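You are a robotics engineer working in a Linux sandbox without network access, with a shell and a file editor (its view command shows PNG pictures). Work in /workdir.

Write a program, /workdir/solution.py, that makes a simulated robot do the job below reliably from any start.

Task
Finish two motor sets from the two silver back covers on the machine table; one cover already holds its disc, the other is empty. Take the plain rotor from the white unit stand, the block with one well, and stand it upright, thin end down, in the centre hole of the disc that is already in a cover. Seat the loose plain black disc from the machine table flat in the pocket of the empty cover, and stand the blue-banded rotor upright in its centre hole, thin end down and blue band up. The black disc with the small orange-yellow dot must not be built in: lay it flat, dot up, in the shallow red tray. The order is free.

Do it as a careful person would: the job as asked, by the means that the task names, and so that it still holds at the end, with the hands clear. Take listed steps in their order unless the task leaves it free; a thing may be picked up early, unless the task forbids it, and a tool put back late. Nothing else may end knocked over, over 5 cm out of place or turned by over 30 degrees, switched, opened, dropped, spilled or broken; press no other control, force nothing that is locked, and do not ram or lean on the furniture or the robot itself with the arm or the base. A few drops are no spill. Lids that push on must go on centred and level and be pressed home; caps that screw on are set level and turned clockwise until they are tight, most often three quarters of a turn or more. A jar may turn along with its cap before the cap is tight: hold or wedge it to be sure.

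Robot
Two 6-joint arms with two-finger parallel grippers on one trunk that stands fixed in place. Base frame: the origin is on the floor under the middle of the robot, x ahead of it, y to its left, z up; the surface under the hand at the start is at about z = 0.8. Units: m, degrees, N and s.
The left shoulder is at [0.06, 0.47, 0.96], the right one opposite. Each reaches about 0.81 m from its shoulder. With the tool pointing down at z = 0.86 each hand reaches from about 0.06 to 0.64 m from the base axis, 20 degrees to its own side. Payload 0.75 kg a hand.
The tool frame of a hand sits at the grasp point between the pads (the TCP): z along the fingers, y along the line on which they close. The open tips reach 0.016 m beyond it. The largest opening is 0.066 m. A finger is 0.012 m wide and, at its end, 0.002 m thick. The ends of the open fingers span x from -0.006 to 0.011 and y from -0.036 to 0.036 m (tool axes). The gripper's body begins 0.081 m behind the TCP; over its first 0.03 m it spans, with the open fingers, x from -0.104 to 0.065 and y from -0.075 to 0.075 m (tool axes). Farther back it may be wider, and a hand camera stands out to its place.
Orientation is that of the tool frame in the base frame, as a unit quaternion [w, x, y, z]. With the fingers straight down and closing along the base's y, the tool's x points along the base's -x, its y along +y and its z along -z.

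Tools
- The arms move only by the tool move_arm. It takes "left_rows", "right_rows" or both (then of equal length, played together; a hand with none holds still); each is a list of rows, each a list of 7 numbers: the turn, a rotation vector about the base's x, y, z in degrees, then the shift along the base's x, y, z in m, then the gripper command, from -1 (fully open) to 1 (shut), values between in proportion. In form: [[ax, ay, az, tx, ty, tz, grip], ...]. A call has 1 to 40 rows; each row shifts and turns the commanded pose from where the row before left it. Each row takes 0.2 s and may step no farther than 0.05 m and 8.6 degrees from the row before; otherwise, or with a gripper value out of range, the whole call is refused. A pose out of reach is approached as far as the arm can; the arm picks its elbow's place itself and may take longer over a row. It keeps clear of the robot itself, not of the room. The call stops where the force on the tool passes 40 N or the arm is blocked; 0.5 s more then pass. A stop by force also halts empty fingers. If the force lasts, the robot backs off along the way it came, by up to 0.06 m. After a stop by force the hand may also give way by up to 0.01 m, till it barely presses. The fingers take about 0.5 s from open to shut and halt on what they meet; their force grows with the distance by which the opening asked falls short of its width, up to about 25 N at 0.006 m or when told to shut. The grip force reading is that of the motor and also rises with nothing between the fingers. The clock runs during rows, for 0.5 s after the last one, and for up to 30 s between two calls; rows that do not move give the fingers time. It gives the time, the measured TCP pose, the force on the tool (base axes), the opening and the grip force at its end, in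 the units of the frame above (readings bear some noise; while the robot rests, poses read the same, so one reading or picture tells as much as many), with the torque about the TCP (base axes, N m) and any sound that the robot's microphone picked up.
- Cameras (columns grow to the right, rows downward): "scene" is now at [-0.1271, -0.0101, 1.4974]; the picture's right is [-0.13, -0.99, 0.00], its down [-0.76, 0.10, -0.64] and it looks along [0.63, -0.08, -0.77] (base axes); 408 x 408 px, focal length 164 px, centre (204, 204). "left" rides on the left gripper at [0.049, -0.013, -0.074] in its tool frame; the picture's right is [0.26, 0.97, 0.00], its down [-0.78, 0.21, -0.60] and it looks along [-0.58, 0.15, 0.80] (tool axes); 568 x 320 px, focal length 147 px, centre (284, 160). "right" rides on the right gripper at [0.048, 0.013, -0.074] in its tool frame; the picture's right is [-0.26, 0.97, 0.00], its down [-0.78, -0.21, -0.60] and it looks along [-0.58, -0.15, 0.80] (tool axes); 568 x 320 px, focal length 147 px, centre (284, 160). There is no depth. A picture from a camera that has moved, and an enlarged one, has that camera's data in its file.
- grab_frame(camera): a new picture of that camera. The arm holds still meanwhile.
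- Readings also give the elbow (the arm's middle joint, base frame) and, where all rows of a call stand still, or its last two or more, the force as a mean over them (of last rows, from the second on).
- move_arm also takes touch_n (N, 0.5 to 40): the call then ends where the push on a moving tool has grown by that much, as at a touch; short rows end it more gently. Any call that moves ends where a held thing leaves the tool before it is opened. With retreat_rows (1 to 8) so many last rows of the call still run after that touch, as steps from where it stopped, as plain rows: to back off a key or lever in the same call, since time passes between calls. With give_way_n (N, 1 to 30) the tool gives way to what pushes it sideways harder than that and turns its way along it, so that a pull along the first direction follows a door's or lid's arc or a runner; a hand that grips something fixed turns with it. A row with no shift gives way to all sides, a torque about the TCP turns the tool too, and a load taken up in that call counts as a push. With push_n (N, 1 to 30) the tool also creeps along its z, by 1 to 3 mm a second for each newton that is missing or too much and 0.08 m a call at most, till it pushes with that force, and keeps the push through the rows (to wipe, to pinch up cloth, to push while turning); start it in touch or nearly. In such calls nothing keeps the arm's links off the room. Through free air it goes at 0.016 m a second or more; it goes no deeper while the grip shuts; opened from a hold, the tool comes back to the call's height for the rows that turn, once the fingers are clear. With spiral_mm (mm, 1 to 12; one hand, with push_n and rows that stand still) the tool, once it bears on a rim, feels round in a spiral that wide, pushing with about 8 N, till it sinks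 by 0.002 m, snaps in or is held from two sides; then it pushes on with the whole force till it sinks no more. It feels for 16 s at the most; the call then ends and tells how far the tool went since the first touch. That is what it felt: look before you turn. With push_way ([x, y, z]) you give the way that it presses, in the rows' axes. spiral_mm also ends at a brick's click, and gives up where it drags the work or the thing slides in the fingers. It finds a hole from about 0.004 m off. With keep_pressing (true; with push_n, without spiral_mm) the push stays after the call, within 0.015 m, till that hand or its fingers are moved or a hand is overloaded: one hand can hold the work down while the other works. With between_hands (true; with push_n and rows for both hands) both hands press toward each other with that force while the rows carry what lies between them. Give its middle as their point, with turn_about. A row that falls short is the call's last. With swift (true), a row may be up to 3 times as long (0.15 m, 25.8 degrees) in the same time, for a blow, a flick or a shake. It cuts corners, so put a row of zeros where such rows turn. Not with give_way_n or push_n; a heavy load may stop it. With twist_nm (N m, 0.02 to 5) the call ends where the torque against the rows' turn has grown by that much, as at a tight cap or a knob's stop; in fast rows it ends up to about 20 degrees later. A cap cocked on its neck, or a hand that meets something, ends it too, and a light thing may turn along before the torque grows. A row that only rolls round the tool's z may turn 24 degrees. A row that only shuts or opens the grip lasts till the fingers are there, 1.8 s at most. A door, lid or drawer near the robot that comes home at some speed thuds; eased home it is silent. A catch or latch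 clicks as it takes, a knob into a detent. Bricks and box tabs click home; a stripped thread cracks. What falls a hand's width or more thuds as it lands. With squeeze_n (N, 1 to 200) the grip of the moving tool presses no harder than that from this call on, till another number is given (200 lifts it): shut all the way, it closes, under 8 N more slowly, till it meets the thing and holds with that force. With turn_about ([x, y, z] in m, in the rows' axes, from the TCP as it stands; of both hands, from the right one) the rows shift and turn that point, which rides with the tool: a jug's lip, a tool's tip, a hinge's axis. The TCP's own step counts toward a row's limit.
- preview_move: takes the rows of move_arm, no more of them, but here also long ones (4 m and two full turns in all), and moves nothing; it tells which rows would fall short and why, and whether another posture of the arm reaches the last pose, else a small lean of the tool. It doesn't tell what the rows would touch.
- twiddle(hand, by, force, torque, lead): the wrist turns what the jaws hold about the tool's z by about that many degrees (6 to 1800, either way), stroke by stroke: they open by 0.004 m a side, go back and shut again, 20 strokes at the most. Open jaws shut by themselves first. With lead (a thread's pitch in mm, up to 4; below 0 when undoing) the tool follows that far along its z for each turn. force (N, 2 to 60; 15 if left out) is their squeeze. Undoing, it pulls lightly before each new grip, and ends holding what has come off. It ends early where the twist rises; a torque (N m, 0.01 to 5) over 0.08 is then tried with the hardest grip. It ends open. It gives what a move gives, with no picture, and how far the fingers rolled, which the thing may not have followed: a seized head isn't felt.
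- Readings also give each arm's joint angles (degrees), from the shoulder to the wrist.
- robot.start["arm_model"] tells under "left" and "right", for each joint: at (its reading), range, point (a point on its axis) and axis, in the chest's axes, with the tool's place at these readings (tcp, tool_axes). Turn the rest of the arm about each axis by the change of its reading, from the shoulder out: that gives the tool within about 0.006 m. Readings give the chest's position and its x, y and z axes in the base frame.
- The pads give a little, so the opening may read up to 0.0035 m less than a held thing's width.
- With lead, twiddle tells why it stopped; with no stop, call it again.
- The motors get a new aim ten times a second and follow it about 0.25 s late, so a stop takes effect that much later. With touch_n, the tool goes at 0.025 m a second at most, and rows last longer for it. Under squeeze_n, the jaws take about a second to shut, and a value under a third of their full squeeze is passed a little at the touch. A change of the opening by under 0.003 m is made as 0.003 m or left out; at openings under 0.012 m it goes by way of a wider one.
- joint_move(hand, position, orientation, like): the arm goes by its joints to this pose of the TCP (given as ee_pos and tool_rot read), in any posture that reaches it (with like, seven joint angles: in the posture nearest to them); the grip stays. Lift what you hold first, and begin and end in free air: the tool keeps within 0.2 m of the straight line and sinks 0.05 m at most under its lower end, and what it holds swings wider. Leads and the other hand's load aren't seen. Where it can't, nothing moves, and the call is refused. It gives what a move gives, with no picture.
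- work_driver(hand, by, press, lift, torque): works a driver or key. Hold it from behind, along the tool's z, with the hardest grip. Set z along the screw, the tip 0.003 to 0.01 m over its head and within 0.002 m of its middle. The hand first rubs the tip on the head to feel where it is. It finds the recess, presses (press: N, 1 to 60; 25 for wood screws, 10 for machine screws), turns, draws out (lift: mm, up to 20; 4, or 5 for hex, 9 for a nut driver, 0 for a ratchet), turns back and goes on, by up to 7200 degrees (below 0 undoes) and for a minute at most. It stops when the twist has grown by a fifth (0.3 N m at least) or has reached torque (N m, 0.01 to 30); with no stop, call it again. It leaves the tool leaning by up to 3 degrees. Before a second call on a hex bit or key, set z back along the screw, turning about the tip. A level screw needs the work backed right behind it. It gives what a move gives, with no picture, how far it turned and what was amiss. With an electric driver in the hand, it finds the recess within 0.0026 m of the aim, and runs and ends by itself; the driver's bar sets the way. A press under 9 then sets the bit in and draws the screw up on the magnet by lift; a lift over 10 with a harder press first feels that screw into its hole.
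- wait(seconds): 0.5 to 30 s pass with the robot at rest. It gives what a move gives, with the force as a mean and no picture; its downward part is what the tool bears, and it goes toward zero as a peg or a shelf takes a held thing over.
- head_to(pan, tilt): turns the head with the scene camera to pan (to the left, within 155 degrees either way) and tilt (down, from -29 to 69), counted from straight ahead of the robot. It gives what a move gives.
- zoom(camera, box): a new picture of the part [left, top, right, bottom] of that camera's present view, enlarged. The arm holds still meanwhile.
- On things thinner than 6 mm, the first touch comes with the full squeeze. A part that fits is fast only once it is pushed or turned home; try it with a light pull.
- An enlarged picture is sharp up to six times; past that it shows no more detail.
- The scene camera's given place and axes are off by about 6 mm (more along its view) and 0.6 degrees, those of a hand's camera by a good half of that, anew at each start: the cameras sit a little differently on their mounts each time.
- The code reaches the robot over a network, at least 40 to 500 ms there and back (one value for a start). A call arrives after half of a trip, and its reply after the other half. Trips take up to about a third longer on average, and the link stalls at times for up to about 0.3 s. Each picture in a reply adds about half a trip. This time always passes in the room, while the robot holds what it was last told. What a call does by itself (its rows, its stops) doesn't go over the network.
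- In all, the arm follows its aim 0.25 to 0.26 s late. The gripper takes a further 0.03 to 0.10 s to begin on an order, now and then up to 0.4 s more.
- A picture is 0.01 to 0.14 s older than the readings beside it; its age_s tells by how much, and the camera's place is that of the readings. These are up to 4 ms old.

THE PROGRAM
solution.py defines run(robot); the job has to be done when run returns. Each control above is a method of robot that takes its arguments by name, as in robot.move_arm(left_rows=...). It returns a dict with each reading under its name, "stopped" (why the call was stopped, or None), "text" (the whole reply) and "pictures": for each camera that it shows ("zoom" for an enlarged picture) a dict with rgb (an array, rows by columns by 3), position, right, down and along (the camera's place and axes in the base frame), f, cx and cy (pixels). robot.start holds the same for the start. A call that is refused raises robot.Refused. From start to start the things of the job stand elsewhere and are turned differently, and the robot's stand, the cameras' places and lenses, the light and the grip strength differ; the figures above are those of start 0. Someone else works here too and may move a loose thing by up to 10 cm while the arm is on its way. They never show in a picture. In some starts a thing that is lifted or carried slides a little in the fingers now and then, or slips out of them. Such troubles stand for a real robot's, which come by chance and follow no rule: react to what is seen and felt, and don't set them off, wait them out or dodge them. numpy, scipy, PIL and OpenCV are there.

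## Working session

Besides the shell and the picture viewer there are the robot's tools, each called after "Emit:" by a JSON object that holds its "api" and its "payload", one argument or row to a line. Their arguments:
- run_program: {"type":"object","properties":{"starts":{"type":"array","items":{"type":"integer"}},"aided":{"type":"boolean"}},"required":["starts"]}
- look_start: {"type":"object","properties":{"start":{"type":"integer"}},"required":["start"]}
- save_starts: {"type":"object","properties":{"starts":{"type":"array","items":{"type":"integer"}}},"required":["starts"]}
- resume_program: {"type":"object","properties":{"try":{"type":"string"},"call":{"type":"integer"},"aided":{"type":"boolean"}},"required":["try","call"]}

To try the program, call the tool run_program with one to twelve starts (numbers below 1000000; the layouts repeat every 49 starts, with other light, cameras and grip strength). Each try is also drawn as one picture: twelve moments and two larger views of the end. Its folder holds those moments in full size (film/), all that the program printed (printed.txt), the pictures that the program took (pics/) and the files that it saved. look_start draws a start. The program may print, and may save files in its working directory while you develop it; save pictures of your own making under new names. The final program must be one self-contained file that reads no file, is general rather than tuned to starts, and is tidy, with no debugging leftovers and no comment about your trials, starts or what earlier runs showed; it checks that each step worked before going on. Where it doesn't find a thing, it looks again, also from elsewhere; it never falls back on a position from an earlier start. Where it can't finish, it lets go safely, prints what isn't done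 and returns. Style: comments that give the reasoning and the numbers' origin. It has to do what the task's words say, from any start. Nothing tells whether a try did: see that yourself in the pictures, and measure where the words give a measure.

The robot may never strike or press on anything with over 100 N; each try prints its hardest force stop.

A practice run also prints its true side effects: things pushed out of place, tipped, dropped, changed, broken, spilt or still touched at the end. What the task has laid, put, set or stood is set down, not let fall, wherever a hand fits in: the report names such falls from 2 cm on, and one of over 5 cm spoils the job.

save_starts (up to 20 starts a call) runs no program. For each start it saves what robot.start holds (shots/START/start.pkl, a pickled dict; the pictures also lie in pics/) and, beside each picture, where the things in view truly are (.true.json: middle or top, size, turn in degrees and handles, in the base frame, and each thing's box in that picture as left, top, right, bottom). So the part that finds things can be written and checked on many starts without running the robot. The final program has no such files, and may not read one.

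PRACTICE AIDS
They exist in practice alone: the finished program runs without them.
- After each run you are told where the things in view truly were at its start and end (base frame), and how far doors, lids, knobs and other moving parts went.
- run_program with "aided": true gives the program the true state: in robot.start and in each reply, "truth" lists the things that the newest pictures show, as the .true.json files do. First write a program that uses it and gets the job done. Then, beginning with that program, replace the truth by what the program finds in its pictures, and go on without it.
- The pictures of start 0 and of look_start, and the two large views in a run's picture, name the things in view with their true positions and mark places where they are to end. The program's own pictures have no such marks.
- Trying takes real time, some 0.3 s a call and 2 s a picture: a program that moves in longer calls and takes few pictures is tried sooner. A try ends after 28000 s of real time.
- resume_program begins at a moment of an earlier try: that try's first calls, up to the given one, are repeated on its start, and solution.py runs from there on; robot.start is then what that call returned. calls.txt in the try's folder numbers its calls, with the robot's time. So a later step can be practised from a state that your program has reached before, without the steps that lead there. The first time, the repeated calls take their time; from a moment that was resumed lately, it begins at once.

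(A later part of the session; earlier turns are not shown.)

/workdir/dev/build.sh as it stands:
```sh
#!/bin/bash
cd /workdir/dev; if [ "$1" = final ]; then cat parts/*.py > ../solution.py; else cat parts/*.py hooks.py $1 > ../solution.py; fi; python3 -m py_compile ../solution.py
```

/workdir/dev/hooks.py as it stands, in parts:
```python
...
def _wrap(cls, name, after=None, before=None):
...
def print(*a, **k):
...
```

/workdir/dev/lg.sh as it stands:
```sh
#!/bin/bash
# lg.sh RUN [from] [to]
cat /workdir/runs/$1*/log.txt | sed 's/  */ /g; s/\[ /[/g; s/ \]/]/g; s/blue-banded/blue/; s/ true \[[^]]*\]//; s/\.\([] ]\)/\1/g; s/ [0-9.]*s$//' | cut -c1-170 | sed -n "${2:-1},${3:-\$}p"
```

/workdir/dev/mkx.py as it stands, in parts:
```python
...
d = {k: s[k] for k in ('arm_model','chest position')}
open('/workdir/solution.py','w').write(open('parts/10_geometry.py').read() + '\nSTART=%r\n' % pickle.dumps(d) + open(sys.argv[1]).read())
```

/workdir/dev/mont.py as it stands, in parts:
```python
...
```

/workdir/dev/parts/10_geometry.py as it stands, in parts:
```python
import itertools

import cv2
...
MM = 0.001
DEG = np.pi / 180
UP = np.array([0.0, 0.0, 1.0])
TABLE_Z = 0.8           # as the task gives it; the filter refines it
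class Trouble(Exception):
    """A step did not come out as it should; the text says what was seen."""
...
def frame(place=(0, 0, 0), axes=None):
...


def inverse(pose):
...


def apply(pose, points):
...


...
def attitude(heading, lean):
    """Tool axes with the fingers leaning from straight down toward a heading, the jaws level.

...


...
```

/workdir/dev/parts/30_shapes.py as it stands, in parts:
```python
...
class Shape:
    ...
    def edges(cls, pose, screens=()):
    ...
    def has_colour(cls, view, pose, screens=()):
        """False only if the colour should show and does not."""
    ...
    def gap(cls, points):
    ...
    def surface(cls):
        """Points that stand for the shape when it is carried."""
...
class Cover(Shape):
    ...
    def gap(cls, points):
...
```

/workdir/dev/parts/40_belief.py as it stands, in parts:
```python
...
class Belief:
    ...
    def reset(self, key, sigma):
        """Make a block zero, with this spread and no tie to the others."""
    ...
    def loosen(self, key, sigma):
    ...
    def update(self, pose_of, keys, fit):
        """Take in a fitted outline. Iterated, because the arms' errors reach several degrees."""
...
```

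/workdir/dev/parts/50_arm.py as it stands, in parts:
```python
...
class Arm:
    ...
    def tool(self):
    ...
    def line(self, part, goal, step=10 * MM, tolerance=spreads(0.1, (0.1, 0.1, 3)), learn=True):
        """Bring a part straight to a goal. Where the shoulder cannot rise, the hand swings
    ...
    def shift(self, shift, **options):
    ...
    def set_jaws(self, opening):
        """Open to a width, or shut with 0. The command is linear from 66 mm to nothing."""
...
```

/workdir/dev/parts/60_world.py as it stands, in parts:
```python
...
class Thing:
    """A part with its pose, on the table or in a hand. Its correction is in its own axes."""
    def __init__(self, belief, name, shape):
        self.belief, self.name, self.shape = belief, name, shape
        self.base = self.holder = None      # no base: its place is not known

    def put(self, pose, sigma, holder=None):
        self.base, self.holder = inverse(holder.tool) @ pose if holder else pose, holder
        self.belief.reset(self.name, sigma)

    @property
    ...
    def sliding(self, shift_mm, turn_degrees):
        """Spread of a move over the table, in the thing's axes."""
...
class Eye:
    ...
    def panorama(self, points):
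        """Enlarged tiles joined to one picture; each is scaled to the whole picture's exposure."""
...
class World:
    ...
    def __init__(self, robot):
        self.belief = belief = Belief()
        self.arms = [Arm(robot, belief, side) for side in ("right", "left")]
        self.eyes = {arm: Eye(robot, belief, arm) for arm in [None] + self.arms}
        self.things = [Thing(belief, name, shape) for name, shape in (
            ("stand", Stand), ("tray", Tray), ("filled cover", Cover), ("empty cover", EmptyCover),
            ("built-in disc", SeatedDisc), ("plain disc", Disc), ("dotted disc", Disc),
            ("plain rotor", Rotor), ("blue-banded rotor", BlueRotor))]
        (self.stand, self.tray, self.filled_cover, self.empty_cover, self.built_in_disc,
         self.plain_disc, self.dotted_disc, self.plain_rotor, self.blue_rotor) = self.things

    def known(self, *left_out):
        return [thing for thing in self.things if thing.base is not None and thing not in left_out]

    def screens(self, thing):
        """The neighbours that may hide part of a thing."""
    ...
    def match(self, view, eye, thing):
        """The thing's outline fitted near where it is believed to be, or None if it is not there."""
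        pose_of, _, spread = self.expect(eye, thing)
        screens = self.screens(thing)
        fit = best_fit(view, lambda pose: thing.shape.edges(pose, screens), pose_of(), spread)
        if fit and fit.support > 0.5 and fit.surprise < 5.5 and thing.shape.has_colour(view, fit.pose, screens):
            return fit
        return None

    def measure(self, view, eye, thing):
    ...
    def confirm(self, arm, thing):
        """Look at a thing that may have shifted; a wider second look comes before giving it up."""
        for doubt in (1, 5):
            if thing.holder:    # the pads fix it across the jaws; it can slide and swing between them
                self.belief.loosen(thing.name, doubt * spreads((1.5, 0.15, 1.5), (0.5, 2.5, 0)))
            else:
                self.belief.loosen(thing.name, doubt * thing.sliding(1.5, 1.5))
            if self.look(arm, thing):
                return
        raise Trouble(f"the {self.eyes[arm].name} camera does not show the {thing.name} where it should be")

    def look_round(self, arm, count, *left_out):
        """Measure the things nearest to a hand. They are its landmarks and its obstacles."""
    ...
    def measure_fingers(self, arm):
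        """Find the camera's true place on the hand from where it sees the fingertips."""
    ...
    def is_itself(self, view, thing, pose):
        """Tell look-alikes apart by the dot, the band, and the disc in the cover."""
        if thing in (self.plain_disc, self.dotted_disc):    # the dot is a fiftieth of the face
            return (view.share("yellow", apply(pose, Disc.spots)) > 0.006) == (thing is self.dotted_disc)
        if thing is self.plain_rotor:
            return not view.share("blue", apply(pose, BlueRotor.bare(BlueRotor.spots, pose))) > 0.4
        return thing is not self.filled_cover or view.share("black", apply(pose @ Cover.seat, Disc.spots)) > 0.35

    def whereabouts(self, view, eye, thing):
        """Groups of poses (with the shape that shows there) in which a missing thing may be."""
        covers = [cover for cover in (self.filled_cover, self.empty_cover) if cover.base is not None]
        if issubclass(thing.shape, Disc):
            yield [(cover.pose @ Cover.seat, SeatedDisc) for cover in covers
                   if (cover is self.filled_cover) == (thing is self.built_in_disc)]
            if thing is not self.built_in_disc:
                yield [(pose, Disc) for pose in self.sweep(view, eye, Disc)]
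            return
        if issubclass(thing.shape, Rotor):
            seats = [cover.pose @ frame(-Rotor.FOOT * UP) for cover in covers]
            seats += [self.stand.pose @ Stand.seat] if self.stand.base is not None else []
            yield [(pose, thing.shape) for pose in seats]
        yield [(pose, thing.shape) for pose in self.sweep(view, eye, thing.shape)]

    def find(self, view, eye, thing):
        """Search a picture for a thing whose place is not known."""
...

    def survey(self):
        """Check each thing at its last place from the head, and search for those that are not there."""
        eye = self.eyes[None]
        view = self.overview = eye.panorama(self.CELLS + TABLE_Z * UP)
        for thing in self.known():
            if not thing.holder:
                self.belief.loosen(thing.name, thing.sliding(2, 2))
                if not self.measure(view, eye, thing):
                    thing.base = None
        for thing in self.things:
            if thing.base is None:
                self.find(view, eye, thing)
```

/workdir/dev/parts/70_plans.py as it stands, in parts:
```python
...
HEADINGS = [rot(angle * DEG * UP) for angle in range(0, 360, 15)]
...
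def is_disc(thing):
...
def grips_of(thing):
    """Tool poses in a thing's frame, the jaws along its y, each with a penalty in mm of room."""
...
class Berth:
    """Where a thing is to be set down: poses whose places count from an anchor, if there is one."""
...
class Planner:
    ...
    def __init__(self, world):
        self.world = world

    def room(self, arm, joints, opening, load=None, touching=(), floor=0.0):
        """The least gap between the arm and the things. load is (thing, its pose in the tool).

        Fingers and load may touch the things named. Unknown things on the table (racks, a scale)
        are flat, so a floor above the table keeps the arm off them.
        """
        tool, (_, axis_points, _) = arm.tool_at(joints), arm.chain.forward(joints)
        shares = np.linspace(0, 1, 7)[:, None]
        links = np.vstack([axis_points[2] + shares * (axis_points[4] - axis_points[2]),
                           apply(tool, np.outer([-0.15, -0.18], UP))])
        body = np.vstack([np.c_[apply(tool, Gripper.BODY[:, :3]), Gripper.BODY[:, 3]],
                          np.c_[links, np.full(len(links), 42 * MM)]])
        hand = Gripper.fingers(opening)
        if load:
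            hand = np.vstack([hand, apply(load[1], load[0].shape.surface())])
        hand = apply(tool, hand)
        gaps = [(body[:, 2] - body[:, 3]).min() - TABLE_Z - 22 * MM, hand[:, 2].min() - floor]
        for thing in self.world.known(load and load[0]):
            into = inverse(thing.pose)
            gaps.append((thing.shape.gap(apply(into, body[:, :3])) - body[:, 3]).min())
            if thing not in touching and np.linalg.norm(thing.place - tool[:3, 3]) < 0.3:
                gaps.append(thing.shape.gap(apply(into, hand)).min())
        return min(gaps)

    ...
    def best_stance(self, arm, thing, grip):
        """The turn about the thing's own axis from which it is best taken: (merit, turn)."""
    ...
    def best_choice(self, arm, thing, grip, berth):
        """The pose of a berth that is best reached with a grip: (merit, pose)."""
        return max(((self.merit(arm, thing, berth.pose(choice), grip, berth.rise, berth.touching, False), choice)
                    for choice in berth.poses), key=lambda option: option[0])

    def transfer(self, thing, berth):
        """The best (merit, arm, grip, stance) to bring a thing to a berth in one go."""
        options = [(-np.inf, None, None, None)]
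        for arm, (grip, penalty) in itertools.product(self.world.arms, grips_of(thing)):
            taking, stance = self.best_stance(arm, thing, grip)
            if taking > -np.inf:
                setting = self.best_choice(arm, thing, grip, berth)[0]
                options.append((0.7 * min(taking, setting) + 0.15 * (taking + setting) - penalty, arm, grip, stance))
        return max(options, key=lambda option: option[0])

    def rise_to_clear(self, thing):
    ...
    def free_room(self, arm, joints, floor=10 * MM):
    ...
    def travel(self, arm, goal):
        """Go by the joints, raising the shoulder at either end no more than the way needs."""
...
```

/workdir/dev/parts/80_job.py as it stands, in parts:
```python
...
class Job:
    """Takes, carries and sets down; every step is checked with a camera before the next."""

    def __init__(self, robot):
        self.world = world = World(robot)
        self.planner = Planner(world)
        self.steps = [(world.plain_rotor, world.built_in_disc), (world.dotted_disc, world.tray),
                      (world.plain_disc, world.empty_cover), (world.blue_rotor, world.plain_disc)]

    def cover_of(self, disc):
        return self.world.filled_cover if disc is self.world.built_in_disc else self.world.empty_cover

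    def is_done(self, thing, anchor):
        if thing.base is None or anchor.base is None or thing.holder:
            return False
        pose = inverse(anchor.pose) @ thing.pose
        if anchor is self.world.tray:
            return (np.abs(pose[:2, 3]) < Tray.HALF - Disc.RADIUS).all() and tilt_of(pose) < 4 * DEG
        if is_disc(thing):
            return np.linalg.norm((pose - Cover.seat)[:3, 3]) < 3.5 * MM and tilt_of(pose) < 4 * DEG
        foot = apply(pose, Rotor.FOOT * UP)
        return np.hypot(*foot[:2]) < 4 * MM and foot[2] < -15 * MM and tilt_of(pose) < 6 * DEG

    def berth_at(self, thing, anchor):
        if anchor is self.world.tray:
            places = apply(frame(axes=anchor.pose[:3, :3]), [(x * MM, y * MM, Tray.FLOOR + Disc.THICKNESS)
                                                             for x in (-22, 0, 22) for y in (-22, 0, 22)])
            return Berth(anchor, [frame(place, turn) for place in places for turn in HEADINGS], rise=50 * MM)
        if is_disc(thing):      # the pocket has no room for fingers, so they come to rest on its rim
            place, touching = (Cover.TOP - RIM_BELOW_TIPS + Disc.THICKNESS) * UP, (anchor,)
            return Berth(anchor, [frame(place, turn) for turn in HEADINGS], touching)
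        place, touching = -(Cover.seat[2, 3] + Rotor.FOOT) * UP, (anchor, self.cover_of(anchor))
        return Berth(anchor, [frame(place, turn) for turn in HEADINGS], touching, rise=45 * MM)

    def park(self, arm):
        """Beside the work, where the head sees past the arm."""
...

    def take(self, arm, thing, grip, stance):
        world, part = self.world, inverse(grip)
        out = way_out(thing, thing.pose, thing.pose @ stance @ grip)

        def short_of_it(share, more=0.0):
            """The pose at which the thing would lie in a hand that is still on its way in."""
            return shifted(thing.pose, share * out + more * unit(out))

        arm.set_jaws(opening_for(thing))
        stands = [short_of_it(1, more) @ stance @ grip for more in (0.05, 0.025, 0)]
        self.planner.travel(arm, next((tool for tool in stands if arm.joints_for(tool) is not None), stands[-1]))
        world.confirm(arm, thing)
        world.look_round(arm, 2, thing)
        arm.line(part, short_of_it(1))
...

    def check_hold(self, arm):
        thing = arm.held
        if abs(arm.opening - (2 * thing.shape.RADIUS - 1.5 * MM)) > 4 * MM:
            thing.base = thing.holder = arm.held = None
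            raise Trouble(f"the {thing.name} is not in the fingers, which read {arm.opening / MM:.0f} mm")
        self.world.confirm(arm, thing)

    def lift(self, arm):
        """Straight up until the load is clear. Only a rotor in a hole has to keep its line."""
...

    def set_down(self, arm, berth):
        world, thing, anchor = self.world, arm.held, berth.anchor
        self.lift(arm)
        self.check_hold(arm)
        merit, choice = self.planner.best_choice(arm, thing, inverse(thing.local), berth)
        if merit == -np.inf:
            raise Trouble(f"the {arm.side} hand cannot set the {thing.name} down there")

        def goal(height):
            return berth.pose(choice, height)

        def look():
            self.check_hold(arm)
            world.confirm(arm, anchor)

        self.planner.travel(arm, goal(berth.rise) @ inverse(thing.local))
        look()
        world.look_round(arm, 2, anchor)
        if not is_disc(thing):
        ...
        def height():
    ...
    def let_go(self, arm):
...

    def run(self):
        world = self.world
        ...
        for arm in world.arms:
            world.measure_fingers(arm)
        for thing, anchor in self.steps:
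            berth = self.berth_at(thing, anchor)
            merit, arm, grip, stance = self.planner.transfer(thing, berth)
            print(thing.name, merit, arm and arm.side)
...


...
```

```bash
cd /workdir/dev; cat hooks.py; cat lib.py off.py; ./lg.sh 018 | tail -40; ls ../runs/018_start1
```

```text
# ================================================================ development only
import pickle, time, traceback, os
np.set_printoptions(suppress=True, linewidth=220, precision=1)
_LOG = None; _STATE = dict(truth=[], clock=0, n=0, calls=0); _U = np.repeat([MM, DEG], 3)
def _log(*a): print('%6.1f c%-3d' % (_STATE['clock'], _STATE['calls']), *a, file=_LOG, flush=True)
_NAMES = {'stand': 'white unit stand', 'tray': 'red reject tray', 'filled cover': 'back cover', 'empty cover': 'back cover', 'built-in disc': 'inertia disc',
          'plain disc': 'inertia disc', 'dotted disc': 'test disc', 'plain rotor': 'rotor', 'blue-banded rotor': 'blue banded rotor'}
_OFF = {'stand': .034, 'tray': .015, 'filled cover': .012, 'empty cover': .012, 'built-in disc': -.0045, 'plain disc': -.0045, 'dotted disc': -.0032, 'plain rotor': .013, 'blue-banded rotor': .013}
def _err(thing):
    c = apply(thing.pose, _OFF[thing.name] * UP)
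    T = [x for x in _STATE['truth'] if x['name'] == _NAMES[thing.name] and 'centre' in x]
    if not T: return 'at %s tilt %.1f' % (c * 1e3, tilt_of(thing.pose) / DEG)
    k = min(T, key=lambda x: np.linalg.norm(x['centre'] - c))
    return 'err %s tilt %.1f/%s true %s' % ((c - k['centre']) * 1e3, tilt_of(thing.pose) / DEG, k.get('tilt'), k['centre'])
class _Robot:
    def __init__(s, r): s.r = r; s.start = r.start; s.Refused = r.Refused
    def __getattr__(s, name):
        def call(**kw):
            r = getattr(s.r, name)(**kw); _STATE['calls'] += 1
            if 'truth' in r and r.get('pictures'):
                new = [x for x in r['truth'] if 'centre' in x]
                twin = lambda x, y: x['name'] == y['name'] and (x['name'] not in ('back cover', 'inertia disc') or np.linalg.norm(np.subtract(x['centre'], y['centre'])) < 0.06)
                _STATE['truth'] = [x for x in _STATE['truth'] if not any(twin(x, y) for y in new)] + new
            _STATE['clock'] = r.get('clock', _STATE['clock']); _STATE['last'] = r
            return r
        return call
_best_fit = best_fit
def best_fit(view, outline_at, pose, spread):
    f = _best_fit(view, outline_at, pose, spread); _STATE['fit'] = (f, outline_at, pose, spread); return f
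_measure = World.measure
def _m(self, view, eye, thing):
    t = time.process_time(); r = _measure(self, view, eye, thing); f, outline_at, pose, spread = _STATE['fit']; _STATE['n'] += 1
    _log('  v%03d' % _STATE['n'], eye.name, thing.name, 'HELD' if thing.holder else '', 'ok' if r else 'FAIL', 'f%d' % view.f,
         f and 'sup %.2f n %d sur %.1f' % (f.support, f.count, f.surprise), _err(thing), '%.1fs' % (time.process_time() - t))
    if eye.arm:
        im = np.clip(view.rgb, 0, 255).astype(np.uint8).copy()
        for P, c in ((pose, (0, 255, 0)), (f and f.pose, (255, 0, 0))):
            if P is not None:
                for p in in_picture(view, outline_at(P), P)[1]: im[int(round(p[1])), int(round(p[0]))] = c
        cv2.imwrite('v%03d.png' % _STATE['n'], im[:, :, ::-1])
    if eye.arm or _STATE.get('saved') is not view or not r:
        _STATE['saved'] = view
        pickle.dump(dict(rgb=cv2.imencode('.png', np.clip(view.rgb, 0, 255).astype(np.uint8))[1], f=view.f, centre=view.centre, hidden=np.packbits(view.hidden), pose=pose, spread=spread, shape=thing.shape.__name__, name=thing.name, held=bool(thing.holder),
                     screens=self.screens(thing), fit=f and f.pose, ok=bool(r), eye=eye.name, read_pose=view.read_pose, truth=_STATE['truth'], joints=eye.arm and eye.arm.joints), open('v%03d.pkl' % _STATE['n'], 'wb'))
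    return r
World.measure = _m
def _wrap(cls, name, after=None, before=None):
    old = getattr(cls, name)
    def new(self, *a, **k):
        if before: _log(before(self, *a, **k))
        r = old(self, *a, **k)
        if after: _log(after(self, r, *a, **k))
        return r
    setattr(cls, name, new)
_wrap(World, 'find', lambda s, r, v, e, t: 'find %s %s' % (t.name, 'MISSING' if t.base is None else '%s %s' % (t.shape.__name__, _err(t))))
_wrap(World, 'measure_fingers', lambda s, r, a: 'fingers %s %s sup %.2f %s' % (a.side, r, _STATE['fit'][0].support if _STATE['fit'][0] else 0, s.belief[a.keys[2]] / _U))
def _F(s): return np.array(_STATE['last'][s.side + '_ft_force']).round().astype(int)
_wrap(Arm, 'line', lambda s, r, p, g, *a, **k: ' line miss %s F %s over %.1f' % (-s.miss(s.joints, p, g)[0][:5] / _U[:5], _F(s), s.overload(s.joints)))
_wrap(Arm, 'edge_toward', lambda s, r, p, g, *a, **k: ' edge miss %s F %s' % (-s.miss(s.joints, p, g)[0][:5] / _U[:5], _F(s)))
_wrap(Planner, 'relieve', lambda s, r, a: ' relieved q %s over %.1f limit %.1f' % (a.joints / DEG, a.overload(a.joints), a.limit))
_follow = Arm.follow; _MOVES = []
def _f(self, path, learn=True):
    before = self.joints.copy(); full = np.vstack([before, path]); way = np.tanh((full[-1] - full[-2]) / (0.01 * DEG)); aim = self.aim(full[-1], way)
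    _follow(self, path, learn)
    _MOVES.append(dict(side=self.side, mass=self.held.shape.MASS if self.held else 0, path=full, way=way, aim=aim, after=self.joints.copy(), F=_STATE['last'][self.side + '_ft_force'], learn=learn, call=_STATE['calls']))
    pickle.dump(_MOVES, open('moves.pkl', 'wb'))
Arm.follow = _f
_wrap(Arm, 'set_jaws', lambda s, r, o: ' jaws %.0f -> %.1f' % (o / MM, s.opening / MM))
_wrap(Planner, 'travel', lambda s, r, a, g: ' travel %s to %s miss %s q %s zero %s' % (a.side, g[:3, 3] * 1e3, twist_between(g, a.tool) / _U, a.joints / DEG, a.belief[a.keys[0]] / DEG))
_wrap(Job, 'take', lambda s, r, a, t, g, st: 'taken; grip error %s' % (twist_between(g, inverse(t.local)) / _U), lambda s, a, t, g, st: 'TAKE %s %s lean %.0f' % (t.name, a.side, np.arccos(-g[2, 2]) / DEG))
_wrap(Job, 'set_down', None, lambda s, a, b: 'SET %s' % a.held.name)
_print = print
def print(*a, **k):
    _print(*a, **k)
    if 'file' not in k: _log('PRINT', *a)
_run = run
def run(robot):
    global _LOG
    _LOG = open('log.txt', 'w'); t = time.time(); pickle.dump(robot.start, open('start.pkl', 'wb'))
    try: _run(_Robot(robot))
    except Exception: _log(traceback.format_exc()); _print('CRASH', traceback.format_exc().splitlines()[-1])
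    _log('END real %.0f cpu %.0f' % (time.time() - t, time.process_time()))
import glob,pickle,time,sys
exec(''.join(open(f).read() for f in sorted(glob.glob('/workdir/dev/parts/*.py'))))
np.set_printoptions(suppress=True,linewidth=220,precision=2)
from lib import *
class Fake:
    def __init__(s,start): s.start=start
def pano(D):
    n=D['n'];t=D['tiles'];w=D['pic'];parts=[]
    for z in t:
        u=int(round(204-z['cx']/6));v=int(round(204-z['cy']/6))
        parts.append(z['rgb']*w['rgb'][v:v+68,u:u+68].mean()/z['rgb'].mean())
    return View({**t[0],'rgb':np.vstack([np.hstack(parts[k:k+n[0]]) for k in range(0,len(parts),n[0])]).astype(np.float32)})
def overlay(view,items,scale=1):
    im=np.clip(view.rgb,0,255).astype(np.uint8).copy()
    if scale!=1: im=cv2.resize(im,None,fx=scale,fy=scale,interpolation=cv2.INTER_CUBIC)
    for pix,c in items:
        for p in pix: cv2.circle(im,tuple(np.rint((p+.5)*scale-.5).astype(int).tolist()),1,c,-1)
    return im
if __name__=='__main__':
  for run in sys.argv[1:]:
    D=pickle.load(open(f'../runs/{run}/data.pkl','rb'));v=pano(D);W=World(Fake(D['start']));eye=W.eyes[None];items=[]
    for th in (W.stand,W.tray,W.filled_cover,W.empty_cover,W.plain_disc,W.blue_rotor,W.plain_rotor):
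        t=time.time();c=W.sweep(v,eye,th.shape);print(th.name,'%.1f s'%(time.time()-t))
        for p in c[:4]:
            th.put(p,np.zeros(6));th.put(p,th.sliding(5,6));pose_of,_,sp=W.expect(eye,th)
            f=best_fit(v,W.outline_of(th),pose_of(),sp)
            if f:
                P=eye.pose@f.pose;print('   ',p[:3,3]*1e3,P[:3,3]*1e3,'sup %.2f sur %.1f'%(f.support,f.surprise),'%.1f'%(time.time()-t))
                if f.support>.5: items.append((in_picture(v,W.outline_of(th)(f.pose),f.pose)[1],(255,0,255)))
        th.base=None
    cv2.imwrite('/tmp/a.png',overlay(v,items)[:,:,::-1])
 113.4 c54 v022 right dotted disc HELD ok f477 sup 0.98 n 89 sur 0.6 err [1.4 -5.3 -0.4] tilt 0.2/0
 113.4 c54 taken; grip error [-1 -0.1 0.3 0.7 0.2 0]
 113.4 c54 SET dotted disc
 117.7 c55 line miss [0.4 1 1.5 0 0.1] F [5 17 -4] over -1.8
 117.7 c56 v023 right dotted disc HELD ok f507 sup 0.93 n 85 sur 0.2 err [1.9 -5.2 0.1] tilt 0.2/0
 117.7 c56 relieved q [72.2 39.3 75 -35.1 50 76.2] over -1.8 limit 10.7
 126.9 c57 travel right to [715.7 -273.3 872.3] miss [0.1 -0.8 -0 0.5 0.3 0.6] q [16.1 53.5 45.7 2.7 45.7 1] zero [0.4 -0.1 1.3 -2 -0.5 -0.1]
 126.9 c58 v024 right dotted disc HELD FAIL f508 sup 0.97 n 88 sur 0.1 err [-2.5 -3.1 -7.2] tilt 0.6/2
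 126.9 c59 v025 right dotted disc HELD ok f258 sup 0.99 n 90 sur 0.1 err [-2.8 -3.1 -7] tilt 0.8/2
 126.9 c60 v026 right dotted disc HELD FAIL f159 sup 0.97 n 87 sur 0.7 err [-2.8 -3.1 -7] tilt 0.8/2
 126.9 c60 v027 right tray ok f159 sup 0.66 n 25 sur 1.8 err [3.5 -6.9 -0.1] tilt 0.1/0
 131.3 c61 line miss [-2.9 1 -2.7 -0.2 0.1] F [-7 -2 -6] over -0.4
 131.3 c62 v028 right dotted disc HELD FAIL f506 sup 0.82 n 75 sur 0.1 err [-1.4 -3.6 -2.9] tilt 0.2/1
 131.3 c63 v029 right dotted disc HELD FAIL f256 sup 0.81 n 73 sur 0.1 err [-1.4 -3.6 -3.9] tilt 0.2/1
 131.3 c63 Traceback (most recent call last):
 File "solution.py", line 1632, in run
 try: _run(_Robot(robot))
 ~~~~^^^^^^^^^^^^^^^
 File "solution.py", line 1548, in run
 Job(robot).run()
 ~~~~~~~~~~~~~~^^
 File "solution.py", line 1543, in run
 self.set_down(arm, berth)
 ~~~~~~~~~~~~~^^^^^^^^^^^^
 File "solution.py", line 1603, in new
 r = old(self, *a, **k)
 File "solution.py", line 1485, in set_down
 look()
 ~~~~^^
 File "solution.py", line 1475, in look
 self.check_hold(arm)
 ~~~~~~~~~~~~~~~^^^^^
 File "solution.py", line 1447, in check_hold
 self.world.confirm(arm, thing)
 ~~~~~~~~~~~~~~~~~~^^^^^^^^^^^^
 File "solution.py", line 1095, in confirm
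 raise Trouble(f"the {self.eyes[arm].name} camera does not show the {thing.name} where it should be")
<run_path>.Trouble: the right camera does not show the dotted disc where it should be

 131.3 c63 END real 133 cpu 26
calls.txt
film
film.png
log.txt
moves.pkl
pics
printed.txt
solution.py
start.pkl
v001.pkl
v001.png
v002.pkl
v002.png
v003.pkl
v003.png
v004.pkl
v004.png
v005.pkl
v005.png
v006.pkl
v006.png
v007.pkl
v007.png
v008.pkl
v008.png
v009.pkl
v009.png
v010.pkl
v010.png
v011.pkl
v011.png
v012.pkl
v012.png
v013.pkl
v013.png
v014.pkl
v014.png
v015.pkl
v015.png
v016.pkl
v016.png
v017.pkl
v017.png
v018.pkl
v018.png
v019.pkl
v019.png
v020.pkl
v020.png
v021.pkl
v021.png
v022.pkl
v022.png
v023.pkl
v023.png
v024.pkl
v024.png
v025.pkl
v025.png
v026.pkl
v026.png
v027.pkl
v027.png
v028.pkl
v028.png
v029.pkl
v029.png
```

```bash
cd /workdir/dev; python3 mont.py /tmp/m.png 2 1 ../runs/018_start1/v024.png ../runs/018_start1/v026.png ../runs/018_start1/v028.png ../runs/018_start1/v029.png
```

```text
(no output)
```

View /tmp/m.png

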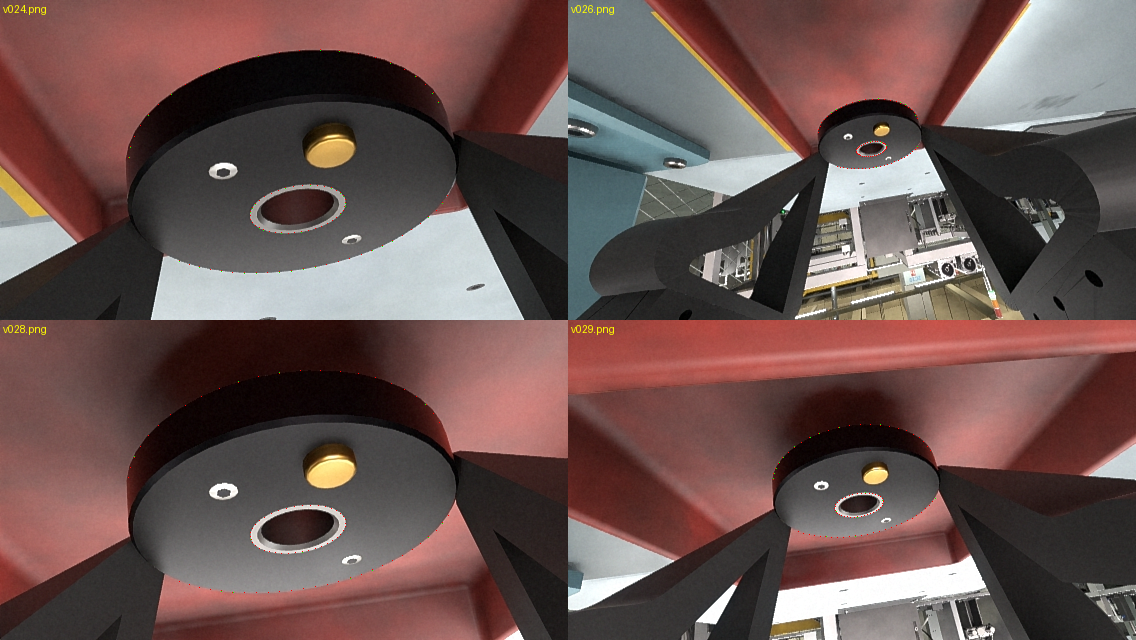

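```bash
cd /workdir/dev; python3 - <<'E'
import re
p='parts/60_world.py';s=open(p).read()
s=s.replace('''        if fit and fit.support > 0.5 and fit.surprise < 5.5 and thing.shape.has_colour(view, fit.pose, screens):
            return fit
        return None
''','''        return fit if fit and fit.support > 0.5 and fit.surprise < 5.5 else None
''')
s=s.replace('''        """Tell look-alikes apart by the dot, the band, and the disc in the cover."""
''','''        """Tell look-alikes apart by their colour, the dot, the band, and the disc in the cover."""
        if not thing.shape.has_colour(view, pose, self.screens(thing)):
            return False
''')
open(p,'w').write(s)
E
./build.sh
```

```text
(no output)
```

Emit:
{"api": "run_program", "payload": {
  "starts": [1],
  "aided": true
}}

```text
start 1: the program ran to its end; ended at 108 s after 51 calls; force stops 0; side effects: none; picture: runs/019_start1/film.png
truly, at the start (base frame, m): rotor middle [0.477, 0.015, 0.912], turned -90.0 degrees; inertia disc bore top [0.415, 0.18, 0.798], turned -102.0 degrees; inertia disc middle [0.308, -0.147, 0.804], turned 114.0 degrees; back cover pocket top [0.461, -0.1, 0.813], turned 173.0 degrees; blue banded rotor middle [0.455, -0.302, 0.82], turned -90.0 degrees; inertia disc bore top [0.308, -0.147, 0.785], turned -63.0 degrees; test disc middle [0.323, 0.053, 0.806], turned 171.0 degrees; red reject tray top [0.742, -0.263, 0.803], turned 2.0 degrees; bench scale middle [0.41, -0.5, 0.809], turned -90.0 degrees; back cover middle [0.461, -0.1, 0.812], turned 175.0 degrees; arbor press ram middle [0.66, -0.5, 1.123], slid to 0.0 (shut 0.0, open 0.039); bench scale tare button middle [0.324, -0.555, 0.819], slid to -0.0 (shut 0.0, open 0.002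); top drawer middle [0.436, 0.576, 0.637], slid to 0.0 (shut 0.0, open 0.34); white unit stand middle [0.477, 0.015, 0.834], turned -90.0 degrees; arbor press lever middle [0.666, -0.545, 1.228], turned to -0.0 degrees (shut 0.0, open 90.0); green rack middle [0.595, -0.04, 0.811], turned -90.0 degrees
truly, at the end (base frame, m): rotor middle [0.416, 0.179, 0.88], turned -26.0 degrees; inertia disc bore top [0.415, 0.179, 0.798], turned -102.0 degrees; inertia disc middle [0.308, -0.147, 0.804], turned 114.0 degrees; back cover pocket top [0.461, -0.1, 0.813], turned 173.0 degrees; blue banded rotor middle [0.455, -0.302, 0.82], turned -90.0 degrees; inertia disc bore top [0.308, -0.147, 0.785], turned -63.0 degrees; test disc middle [0.348, 0.102, 0.806], turned 175.0 degrees; red reject tray top [0.742, -0.263, 0.803], turned 2.0 degrees; inertia disc middle [0.415, 0.179, 0.817], turned -90.0 degrees; back cover middle [0.415, 0.18, 0.812], turned -90.0 degrees; white unit stand middle [0.477, 0.015, 0.834], turned -90.0 degrees; back cover middle [0.461, -0.1, 0.812], turned 175.0 degrees; green rack middle [0.595, -0.04, 0.811], turned -90.0 degrees; press power switch middle [0.576, 0.2, 0.844], turned to 90.0 degrees (shut 0.0, open 90.0); red emergency stop middle [0.615, 0.145, 0.858], slid to 0.0 (shut 0.0, open 0.008); cupboard door middle [0.335, 0.179, 0.448], turned to 0.0 degrees (shut 0.0, open 100.0)
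truly, parts that move: arbor press ram slides from 0 (shut) to 39 (open) mm: 0 at the start, 0 to 0 on the way, 0 at the end; bench scale tare button slides from 0 (shut) to 2 (open) mm: -0 at the start, -0 to -0 on the way, -0 at the end; top drawer slides from 0 (shut) to 340 (open) mm: 0 at the start, 0 to 0 on the way, 0 at the end; arbor press lever turns from 0 (shut) to 90 (open) degrees: -0 at the start, -0 to -0 on the way, -0 at the end; gauge measure button slides from 0 (shut) to 4 (open) mm: -0 at the start, -0 to -0 on the way, -0 at the end; gauge probe slides from 0 (shut) to 60 (open) mm: -0 at the start, -0 to -0 on the way, -0 at the end; press power switch turns from 0 (shut) to 90 (open) degrees: 90 at the start, 90 to 90 on the way, 90 at the end; index button slides from 0 (shut) to 4 (open) mm: -0 at the start, -0 to -0 on the way, -0 at the end
plain rotor 7.603007851686794 left
done True
dotted disc 9.057637459869971 right
CRASH <run_path>.Trouble: the right camera does not show the dotted disc where it should be
```

```bash
cd /workdir/dev; python3 - <<'E'
p='parts/60_world.py';s=open(p).read()
s=s.replace('''        self.base = self.holder = None      # no base: its place is not known

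    def put(self, pose, sigma, holder=None):
        self.base, self.holder = inverse(holder.tool) @ pose if holder else pose, holder
        self.belief.reset(self.name, sigma)
''','''        self.base = self.holder = self.last_pose = None

    def put(self, pose, sigma, holder=None):
        self.base, self.holder = inverse(holder.tool) @ pose if holder else pose, holder
        self.belief.reset(self.name, sigma)

    def lose(self):
        """Its place is no longer known. It may only be hidden, so the arms keep off where it stood."""
        if self.holder:
            self.holder.held = None
        self.last_pose = None if self.holder else self.pose
        self.base = self.holder = None

    @property
    def is_known(self):
        return self.base is not None
''')
s=s.replace("if thing.base is not None and thing not in left_out]","if thing.is_known and thing not in left_out]")
s=s.replace("if cover.base is not None]","if cover.is_known]").replace("if self.stand.base is not None else","if self.stand.is_known else")
s=s.replace('''            if self.look(arm, thing):
                return
        raise Trouble(''','''            if self.look(arm, thing):
                return
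        if not thing.holder:
            thing.lose()
        raise Trouble(''')
i=s.index("    def survey(self):")
s=s[:i]+'''    def survey(self, arm=None, recheck=True):
        """Search the table from the head or from a hand for what is missing. With recheck, each
        thing is first looked for at its last place, unless its neighbours hide most of it."""
        eye = self.eyes[arm]
        view = eye.panorama(self.CELLS + TABLE_Z * UP)
        for thing in self.known() if recheck else ():
            pose = inverse(eye.pose) @ thing.pose
            if len(thing.shape.edges(pose, self.screens(thing))) > 0.6 * len(thing.shape.edges(pose)):
                self.belief.loosen(thing.name, thing.sliding(2, 2))
                if not self.measure(view, eye, thing):
                    thing.lose()
        for thing in self.things:
            if not thing.is_known:
                self.find(view, eye, thing)

'''
open(p,'w').write(s)

p='parts/70_plans.py';s=open(p).read()
s=s.replace('''        for thing in self.world.known(load and load[0]):
            into = inverse(thing.pose)
            gaps.append((thing.shape.gap(apply(into, body[:, :3])) - body[:, 3]).min())
            if thing not in touching and np.linalg.norm(thing.place - tool[:3, 3]) < 0.3:
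''','''        for thing in self.world.things:
            pose = thing.pose if thing.is_known else thing.last_pose
            if pose is None or (load and thing is load[0]):
                continue
            into = inverse(pose)
            gaps.append((thing.shape.gap(apply(into, body[:, :3])) - body[:, 3]).min())
            if thing not in touching and np.linalg.norm((pose - tool)[:3, 3]) < 0.3:
''')
s=s.replace('''        self.world = world

''','''        self.world, self.tried = world, collections.Counter()

''')
s=s.replace('''        """The best (merit, arm, grip, stance) to bring a thing to a berth in one go."""
        options = [(-np.inf, None, None, None)]
        for arm, (grip, penalty) in itertools.product(self.world.arms, grips_of(thing)):
            taking, stance = self.best_stance(arm, thing, grip)
            if taking > -np.inf:
                setting = self.best_choice(arm, thing, grip, berth)[0]
                options.append((0.7 * min(taking, setting) + 0.15 * (taking + setting) - penalty, arm, grip, stance))
        return max(options, key=lambda option: option[0])
''','''        """The best (arm, grip, stance) to bring a thing to a berth in one go, or None.

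        The harder end of the way counts most, and a grip that has failed before counts less.
        """
        options = []
        for arm, (number, (grip, penalty)) in itertools.product(self.world.arms, enumerate(grips_of(thing))):
            taking, stance = self.best_stance(arm, thing, grip)
            setting = self.best_choice(arm, thing, grip, berth)[0] if taking > -np.inf else -np.inf
            if setting > -np.inf:
                key = thing, arm, number
                merit = 0.7 * min(taking, setting) + 0.15 * (taking + setting) - penalty - 2 * self.tried[key]
                options.append((merit, key, (arm, grip, stance)))
        if not options:
            return None
        _, key, plan = max(options, key=lambda option: option[0])
        self.tried[key] += 1
        return plan

    def spare_berth(self, thing):
        """Free places on the table between the arms, where either hand can take a thing again."""
        turns = HEADINGS if is_disc(thing) else HEADINGS[::2]
        places = itertools.product((0.34, 0.38, 0.42), np.arange(-0.2, 0.21, 0.04), [0])
        poses = []
        for place in sorted(places, key=lambda place: np.hypot(place[0] - 0.36, place[1])):
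            for turn in turns:
                pose = frame(place, turn) @ (Disc if is_disc(thing) else Rotor).resting
                points = apply(pose, thing.shape.surface())
                if all(other.shape.gap(apply(inverse(other.pose), points)).min() > 25 * MM
                       for other in self.world.known(thing)):
                    poses.append(pose)
        return Berth(None, poses[:3 * len(turns)])
''')
s=s.replace('''        return max(((self.merit(arm, thing, berth.pose(choice), grip, berth.rise, berth.touching, False), choice)
                    for choice in berth.poses), key=lambda option: option[0])''','''        return max(((self.merit(arm, thing, berth.pose(choice), grip, berth.rise, berth.touching, False), choice)
                    for choice in berth.poses), key=lambda option: option[0], default=(-np.inf, None))''')
open(p,'w').write(s)

p='parts/10_geometry.py';s=open(p).read()
s=s.replace("import itertools\n","import collections\nimport itertools\n")
open(p,'w').write(s)

p='parts/80_job.py';s=open(p).read()
s=s.replace('''        self.steps = [(world.plain_rotor, world.built_in_disc), (world.dotted_disc, world.tray),
                      (world.plain_disc, world.empty_cover), (world.blue_rotor, world.plain_disc)]
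''','''        # What goes where. The plain rotor is first, as no other rotor stands in its way then.
        self.anchors = {world.plain_rotor: world.built_in_disc, world.dotted_disc: world.tray,
                        world.plain_disc: world.empty_cover, world.blue_rotor: world.plain_disc}
        self.attempts, self.searches = collections.Counter(), 0
''')
s=s.replace('''    def is_done(self, thing, anchor):
        if thing.base is None or anchor.base is None or thing.holder:
            return False
''','''    def has_berth(self, thing):
        """Whether the place for a thing is known and, for the blue-banded rotor, built."""
        anchor = self.anchors[thing]
        return self.is_done(anchor) if anchor in self.anchors else anchor.is_known

    def is_done(self, thing):
        anchor = self.anchors[thing]
        if not thing.is_known or thing.holder or not self.has_berth(thing):
            return False
''')
s=s.replace('''    def berth_at(self, thing, anchor):
''','''    def berth_of(self, thing):
        anchor = self.anchors[thing]
''')
s=s.replace('''        thing = arm.held
        if abs(arm.opening - (2 * thing.shape.RADIUS - 1.5 * MM)) > 4 * MM:
            thing.base = thing.holder = arm.held = None
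            raise Trouble(f"the {thing.name} is not in the fingers, which read {arm.opening / MM:.0f} mm")
        self.world.confirm(arm, thing)
''','''        self.check_width(arm)
        self.world.confirm(arm, arm.held)

    def check_width(self, arm):
        thing = arm.held    # the pads give by up to 3.5 mm
        if abs(arm.opening - (2 * thing.shape.RADIUS - 1.5 * MM)) > 4 * MM:
            thing.lose()
            raise Trouble(f"the {thing.name} is not in the fingers, which read {arm.opening / MM:.0f} mm")
''')
i=s.index("    def run(self):")
s=s[:i]+'''    def put_aside(self, arm):
        """Lay what a hand holds on a free place of the table. This has to work even unseen."""
        thing, berth = arm.held, self.planner.spare_berth(arm.held)
        self.lift(arm)
        goal = self.bring_over(arm, berth)
        self.check_width(arm)
        self.world.look_round(arm, 2)
        arm.line(thing.local, goal(10 * MM))
        arm.line(thing.local, goal(-4 * MM), step=3 * MM, learn=False)
        self.let_go(arm)

    def withdraw(self, arm):
        """Open an empty hand and draw it back along its fingers from whatever it is near."""
        if arm.grip > 0.9:
            arm.set_jaws(min(arm.opening + 14 * MM, 66 * MM))
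        if self.planner.free_room(arm, arm.joints) < 10 * MM:
            arm.shift(-52 * MM * arm.tool[:3, 2], step=5 * MM)

    def take_stock(self):
        """Clear the head's view and look at everything."""
        for arm in self.world.arms:
            self.withdraw(arm)
            self.park(arm)
        self.world.survey()

    def search_by_hand(self):
        """Look for what the head does not find from above either half of the table."""
        self.searches += 1
        for arm in self.world.arms:
            if len(self.world.known()) < len(self.world.things):
                side = np.sign(arm.chain.shoulder[1])
                place, heading = self.LOOKOUTS[self.searches % len(self.LOOKOUTS)]
                self.planner.travel(arm, frame(np.multiply(place, (1, side, 1)), attitude(side * heading, 30 * DEG)))
                self.world.look_round(arm, 3)
                self.world.survey(arm, recheck=False)
                self.park(arm)

    def go_on_with(self, arm):
        """After trouble with a thing in the hand: find its berth again, or else lay it aside."""
        thing = arm.held
        self.check_width(arm)
        self.attempts[thing] += 1
        self.lift(arm)
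        for eye in arm, None:
            if not self.has_berth(thing):
                self.world.survey(eye, recheck=False)
        if self.has_berth(thing) and self.attempts[thing] % 4 and self.attempts[thing] < self.ATTEMPTS:
            self.set_down(arm, self.berth_of(thing))
        else:
            self.put_aside(arm)

    def move(self, thing):
        """Bring a thing to its berth, or to where the other hand reaches it."""
        self.attempts[thing] += 1
        berth = self.berth_of(thing)
        direct = self.planner.transfer(thing, berth)
        plan = direct or self.planner.transfer(thing, self.planner.spare_berth(thing))
        if not plan:
            raise Trouble(f"no hand can take the {thing.name}")
        arm = plan[0]
        for other in self.world.arms:
            if other is not arm:
                self.park(other)
        self.take(thing, *plan)
        if direct:
            self.set_down(arm, berth)
        else:
            self.put_aside(arm)

    def run(self, errors):
        """Work until a look from the head shows all done, or nothing is left to try."""
        world, in_doubt = self.world, True
        for _ in range(self.ROUNDS):
            try:
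                laden = next((arm for arm in world.arms if arm.held), None)
                if laden:
                    self.go_on_with(laden)
                    continue
                if in_doubt:
                    self.take_stock()
                ready = [thing for thing in self.anchors if thing.is_known and self.has_berth(thing)
                         and not self.is_done(thing) and self.attempts[thing] < self.ATTEMPTS]
                if len(world.known()) < len(world.things) and self.searches < (1 if ready else 4):
                    self.search_by_hand()
                elif ready:
                    self.move(min(ready, key=lambda thing: self.attempts[thing] // 3))
                elif in_doubt:
                    break
                in_doubt = not ready
            except errors as trouble:
                print(trouble)
                in_doubt = True
        for thing, anchor in self.anchors.items():
            if not self.is_done(thing):
                print(f"Not done: the {thing.name} is not seen in place in the {anchor.name}.")


def run(robot):
    Job(robot).run((Trouble, robot.Refused))
'''
s=s.replace('''    """Takes, carries and sets down; every step is checked with a camera before the next."""
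''','''    """Takes, carries and sets down; every step is checked with a camera before the next."""

    ATTEMPTS, ROUNDS = 10, 50       # for one thing, and in all
    # Places and headings of the left hand, mirrored for the right, that overlook half the table.
    LOOKOUTS = [((0.46, 0.24, 1.06), -50 * DEG), ((0.42, 0.12, 1.06), 0.0)]
''')
s=s.replace("def take(self, arm, thing, grip, stance):","def take(self, thing, arm, grip, stance):")
s=s.replace('''        world, part = self.world, inverse(grip)
''','''        world, part = self.world, inverse(grip)
''')
s=s.replace('''        stands = [short_of_it(1, more)''','''        stands = [short_of_it(1, more)''')
s=s.replace('''        world.confirm(arm, thing)
        world.look_round(arm, 2, thing)
        arm.line(part, short_of_it(1))''','''        world.measure_fingers(arm)
        world.confirm(arm, thing)
        world.look_round(arm, 2, thing)
        arm.line(part, short_of_it(1))''')
s=s.replace('''    def set_down(self, arm, berth):
        world, thing, anchor = self.world, arm.held, berth.anchor
        self.lift(arm)
        self.check_hold(arm)
        merit, choice = self.planner.best_choice(arm, thing, inverse(thing.local), berth)
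        if merit == -np.inf:
            raise Trouble(f"the {arm.side} hand cannot set the {thing.name} down there")

        def goal(height):
            return berth.pose(choice, height)

        def look():
            self.check_hold(arm)
            world.confirm(arm, anchor)

        self.planner.travel(arm, goal(berth.rise) @ inverse(thing.local))
        look()
''','''    def bring_over(self, arm, berth):
        """Carry the load to above a berth. Gives its pose there as a function of the height."""
        grip = inverse(arm.held.local)
        merit, choice = self.planner.best_choice(arm, arm.held, grip, berth)
        if merit == -np.inf:
            raise Trouble(f"the {arm.side} hand cannot set the {arm.held.name} down there")
        self.planner.travel(arm, berth.pose(choice, berth.rise) @ grip)
        return functools.partial(berth.pose, choice)

    def set_down(self, arm, berth):
        world, thing, anchor = self.world, arm.held, berth.anchor

        def look():
            self.check_hold(arm)
            world.confirm(arm, anchor)

        self.lift(arm)
        self.check_hold(arm)
        goal = self.bring_over(arm, berth)
        look()
''')
open(p,'w').write(s)
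p='parts/10_geometry.py';s=open(p).read()
s=s.replace("import itertools\n","import functools\nimport itertools\n")
open(p,'w').write(s)
p='hooks.py';s=open(p).read()
s=s.replace("lambda s, r, a, t, g, st: 'taken","lambda s, r, t, a, g, st: 'taken").replace("lambda s, a, t, g, st: 'TAKE","lambda s, t, a, g, st: 'TAKE")
s=s.replace("_print = print","""_wrap(Job, 'put_aside', None, lambda s, a: 'ASIDE %s' % a.held.name)
_wrap(Job, 'take_stock', lambda s, r: 'STOCK done %s' % [int(s.is_done(t)) for t in s.anchors])
_wrap(Job, 'search_by_hand', None, lambda s: 'SEARCH')
_print = print""")
open(p,'w').write(s)
E
grep -n "measure_fingers" -A14 parts/60_world.py | head -20; ./build.sh; ./lg.sh 019 | grep -i "fingers\|FAIL"
```

```text
208:    def measure_fingers(self, arm):
209-        """Find the camera's true place on the hand from where it sees the fingertips."""
210-        def pose_of():
211-            return inverse(arm.camera_in_tool)
212-        rows, eye, keys = Gripper.outline(arm.opening), self.eyes[arm], arm.keys[2:]
213-        view = eye.close_up(apply(arm.tool, rows[:, :3]), 10)
214-        view.hidden[:] = 0
215-        pose, jacobian = self.belief.linearise(pose_of, keys)
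216-        fit = best_fit(view, lambda _: rows, pose, jacobian @ self.belief.cov @ jacobian.T)
217-        if fit and fit.support > 0.8:
218-            self.belief.update(pose_of, keys, fit)
219-            return True
220-        return False
221-
222-    def is_itself(self, view, thing, pose):
 8.7 c12 fingers right True sup 1.00 [-5.3 1.2 1.9 0 0.1 0]
 8.7 c13 fingers left True sup 1.00 [-3.4 -0.5 -3.6 -0 0.1 -0.1]
 106.7 c50 v020 right dotted disc FAIL f183 None err [-23.9 -54.6 0.1] tilt 0.0/0
 106.7 c51 v021 right dotted disc FAIL f167 None err [-23.9 -54.6 0.1] tilt 0.0/0
```

```bash
cd /workdir/dev; python3 - <<'E'
p='parts/60_world.py';s=open(p).read()
s=s.replace('''        """Find the camera's true place on the hand from where it sees the fingertips."""
        def pose_of():
            return inverse(arm.camera_in_tool)
''','''        """Find the camera's true place on the hand from where it sees the fingertips, once."""
        def pose_of():
            return inverse(arm.camera_in_tool)
        if arm in self.measured:
            return
''')
s=s.replace('''            self.belief.update(pose_of, keys, fit)
            return True
        return False
''','''            self.belief.update(pose_of, keys, fit)
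            self.measured.add(arm)
''')
s=s.replace('''        self.things = [Thing(belief''','''        self.measured = set()
        self.things = [Thing(belief''')
open(p,'w').write(s)
p='parts/80_job.py';s=open(p).read()
s=s.replace('''            self.withdraw(arm)
            self.park(arm)
''','''            self.withdraw(arm)
            self.park(arm)
            self.world.measure_fingers(arm)
''')
open(p,'w').write(s)
p='hooks.py';s=open(p).read()
import re
s=re.sub(r"_wrap\(World, 'measure_fingers'.*\n","_wrap(World, 'measure_fingers', lambda s, r, a: 'fingers %s %s %s' % (a.side, a in s.measured, s.belief[a.keys[2]] / _U))\n",s)
open(p,'w').write(s)
E
./build.sh
```

```text
(no output)
```

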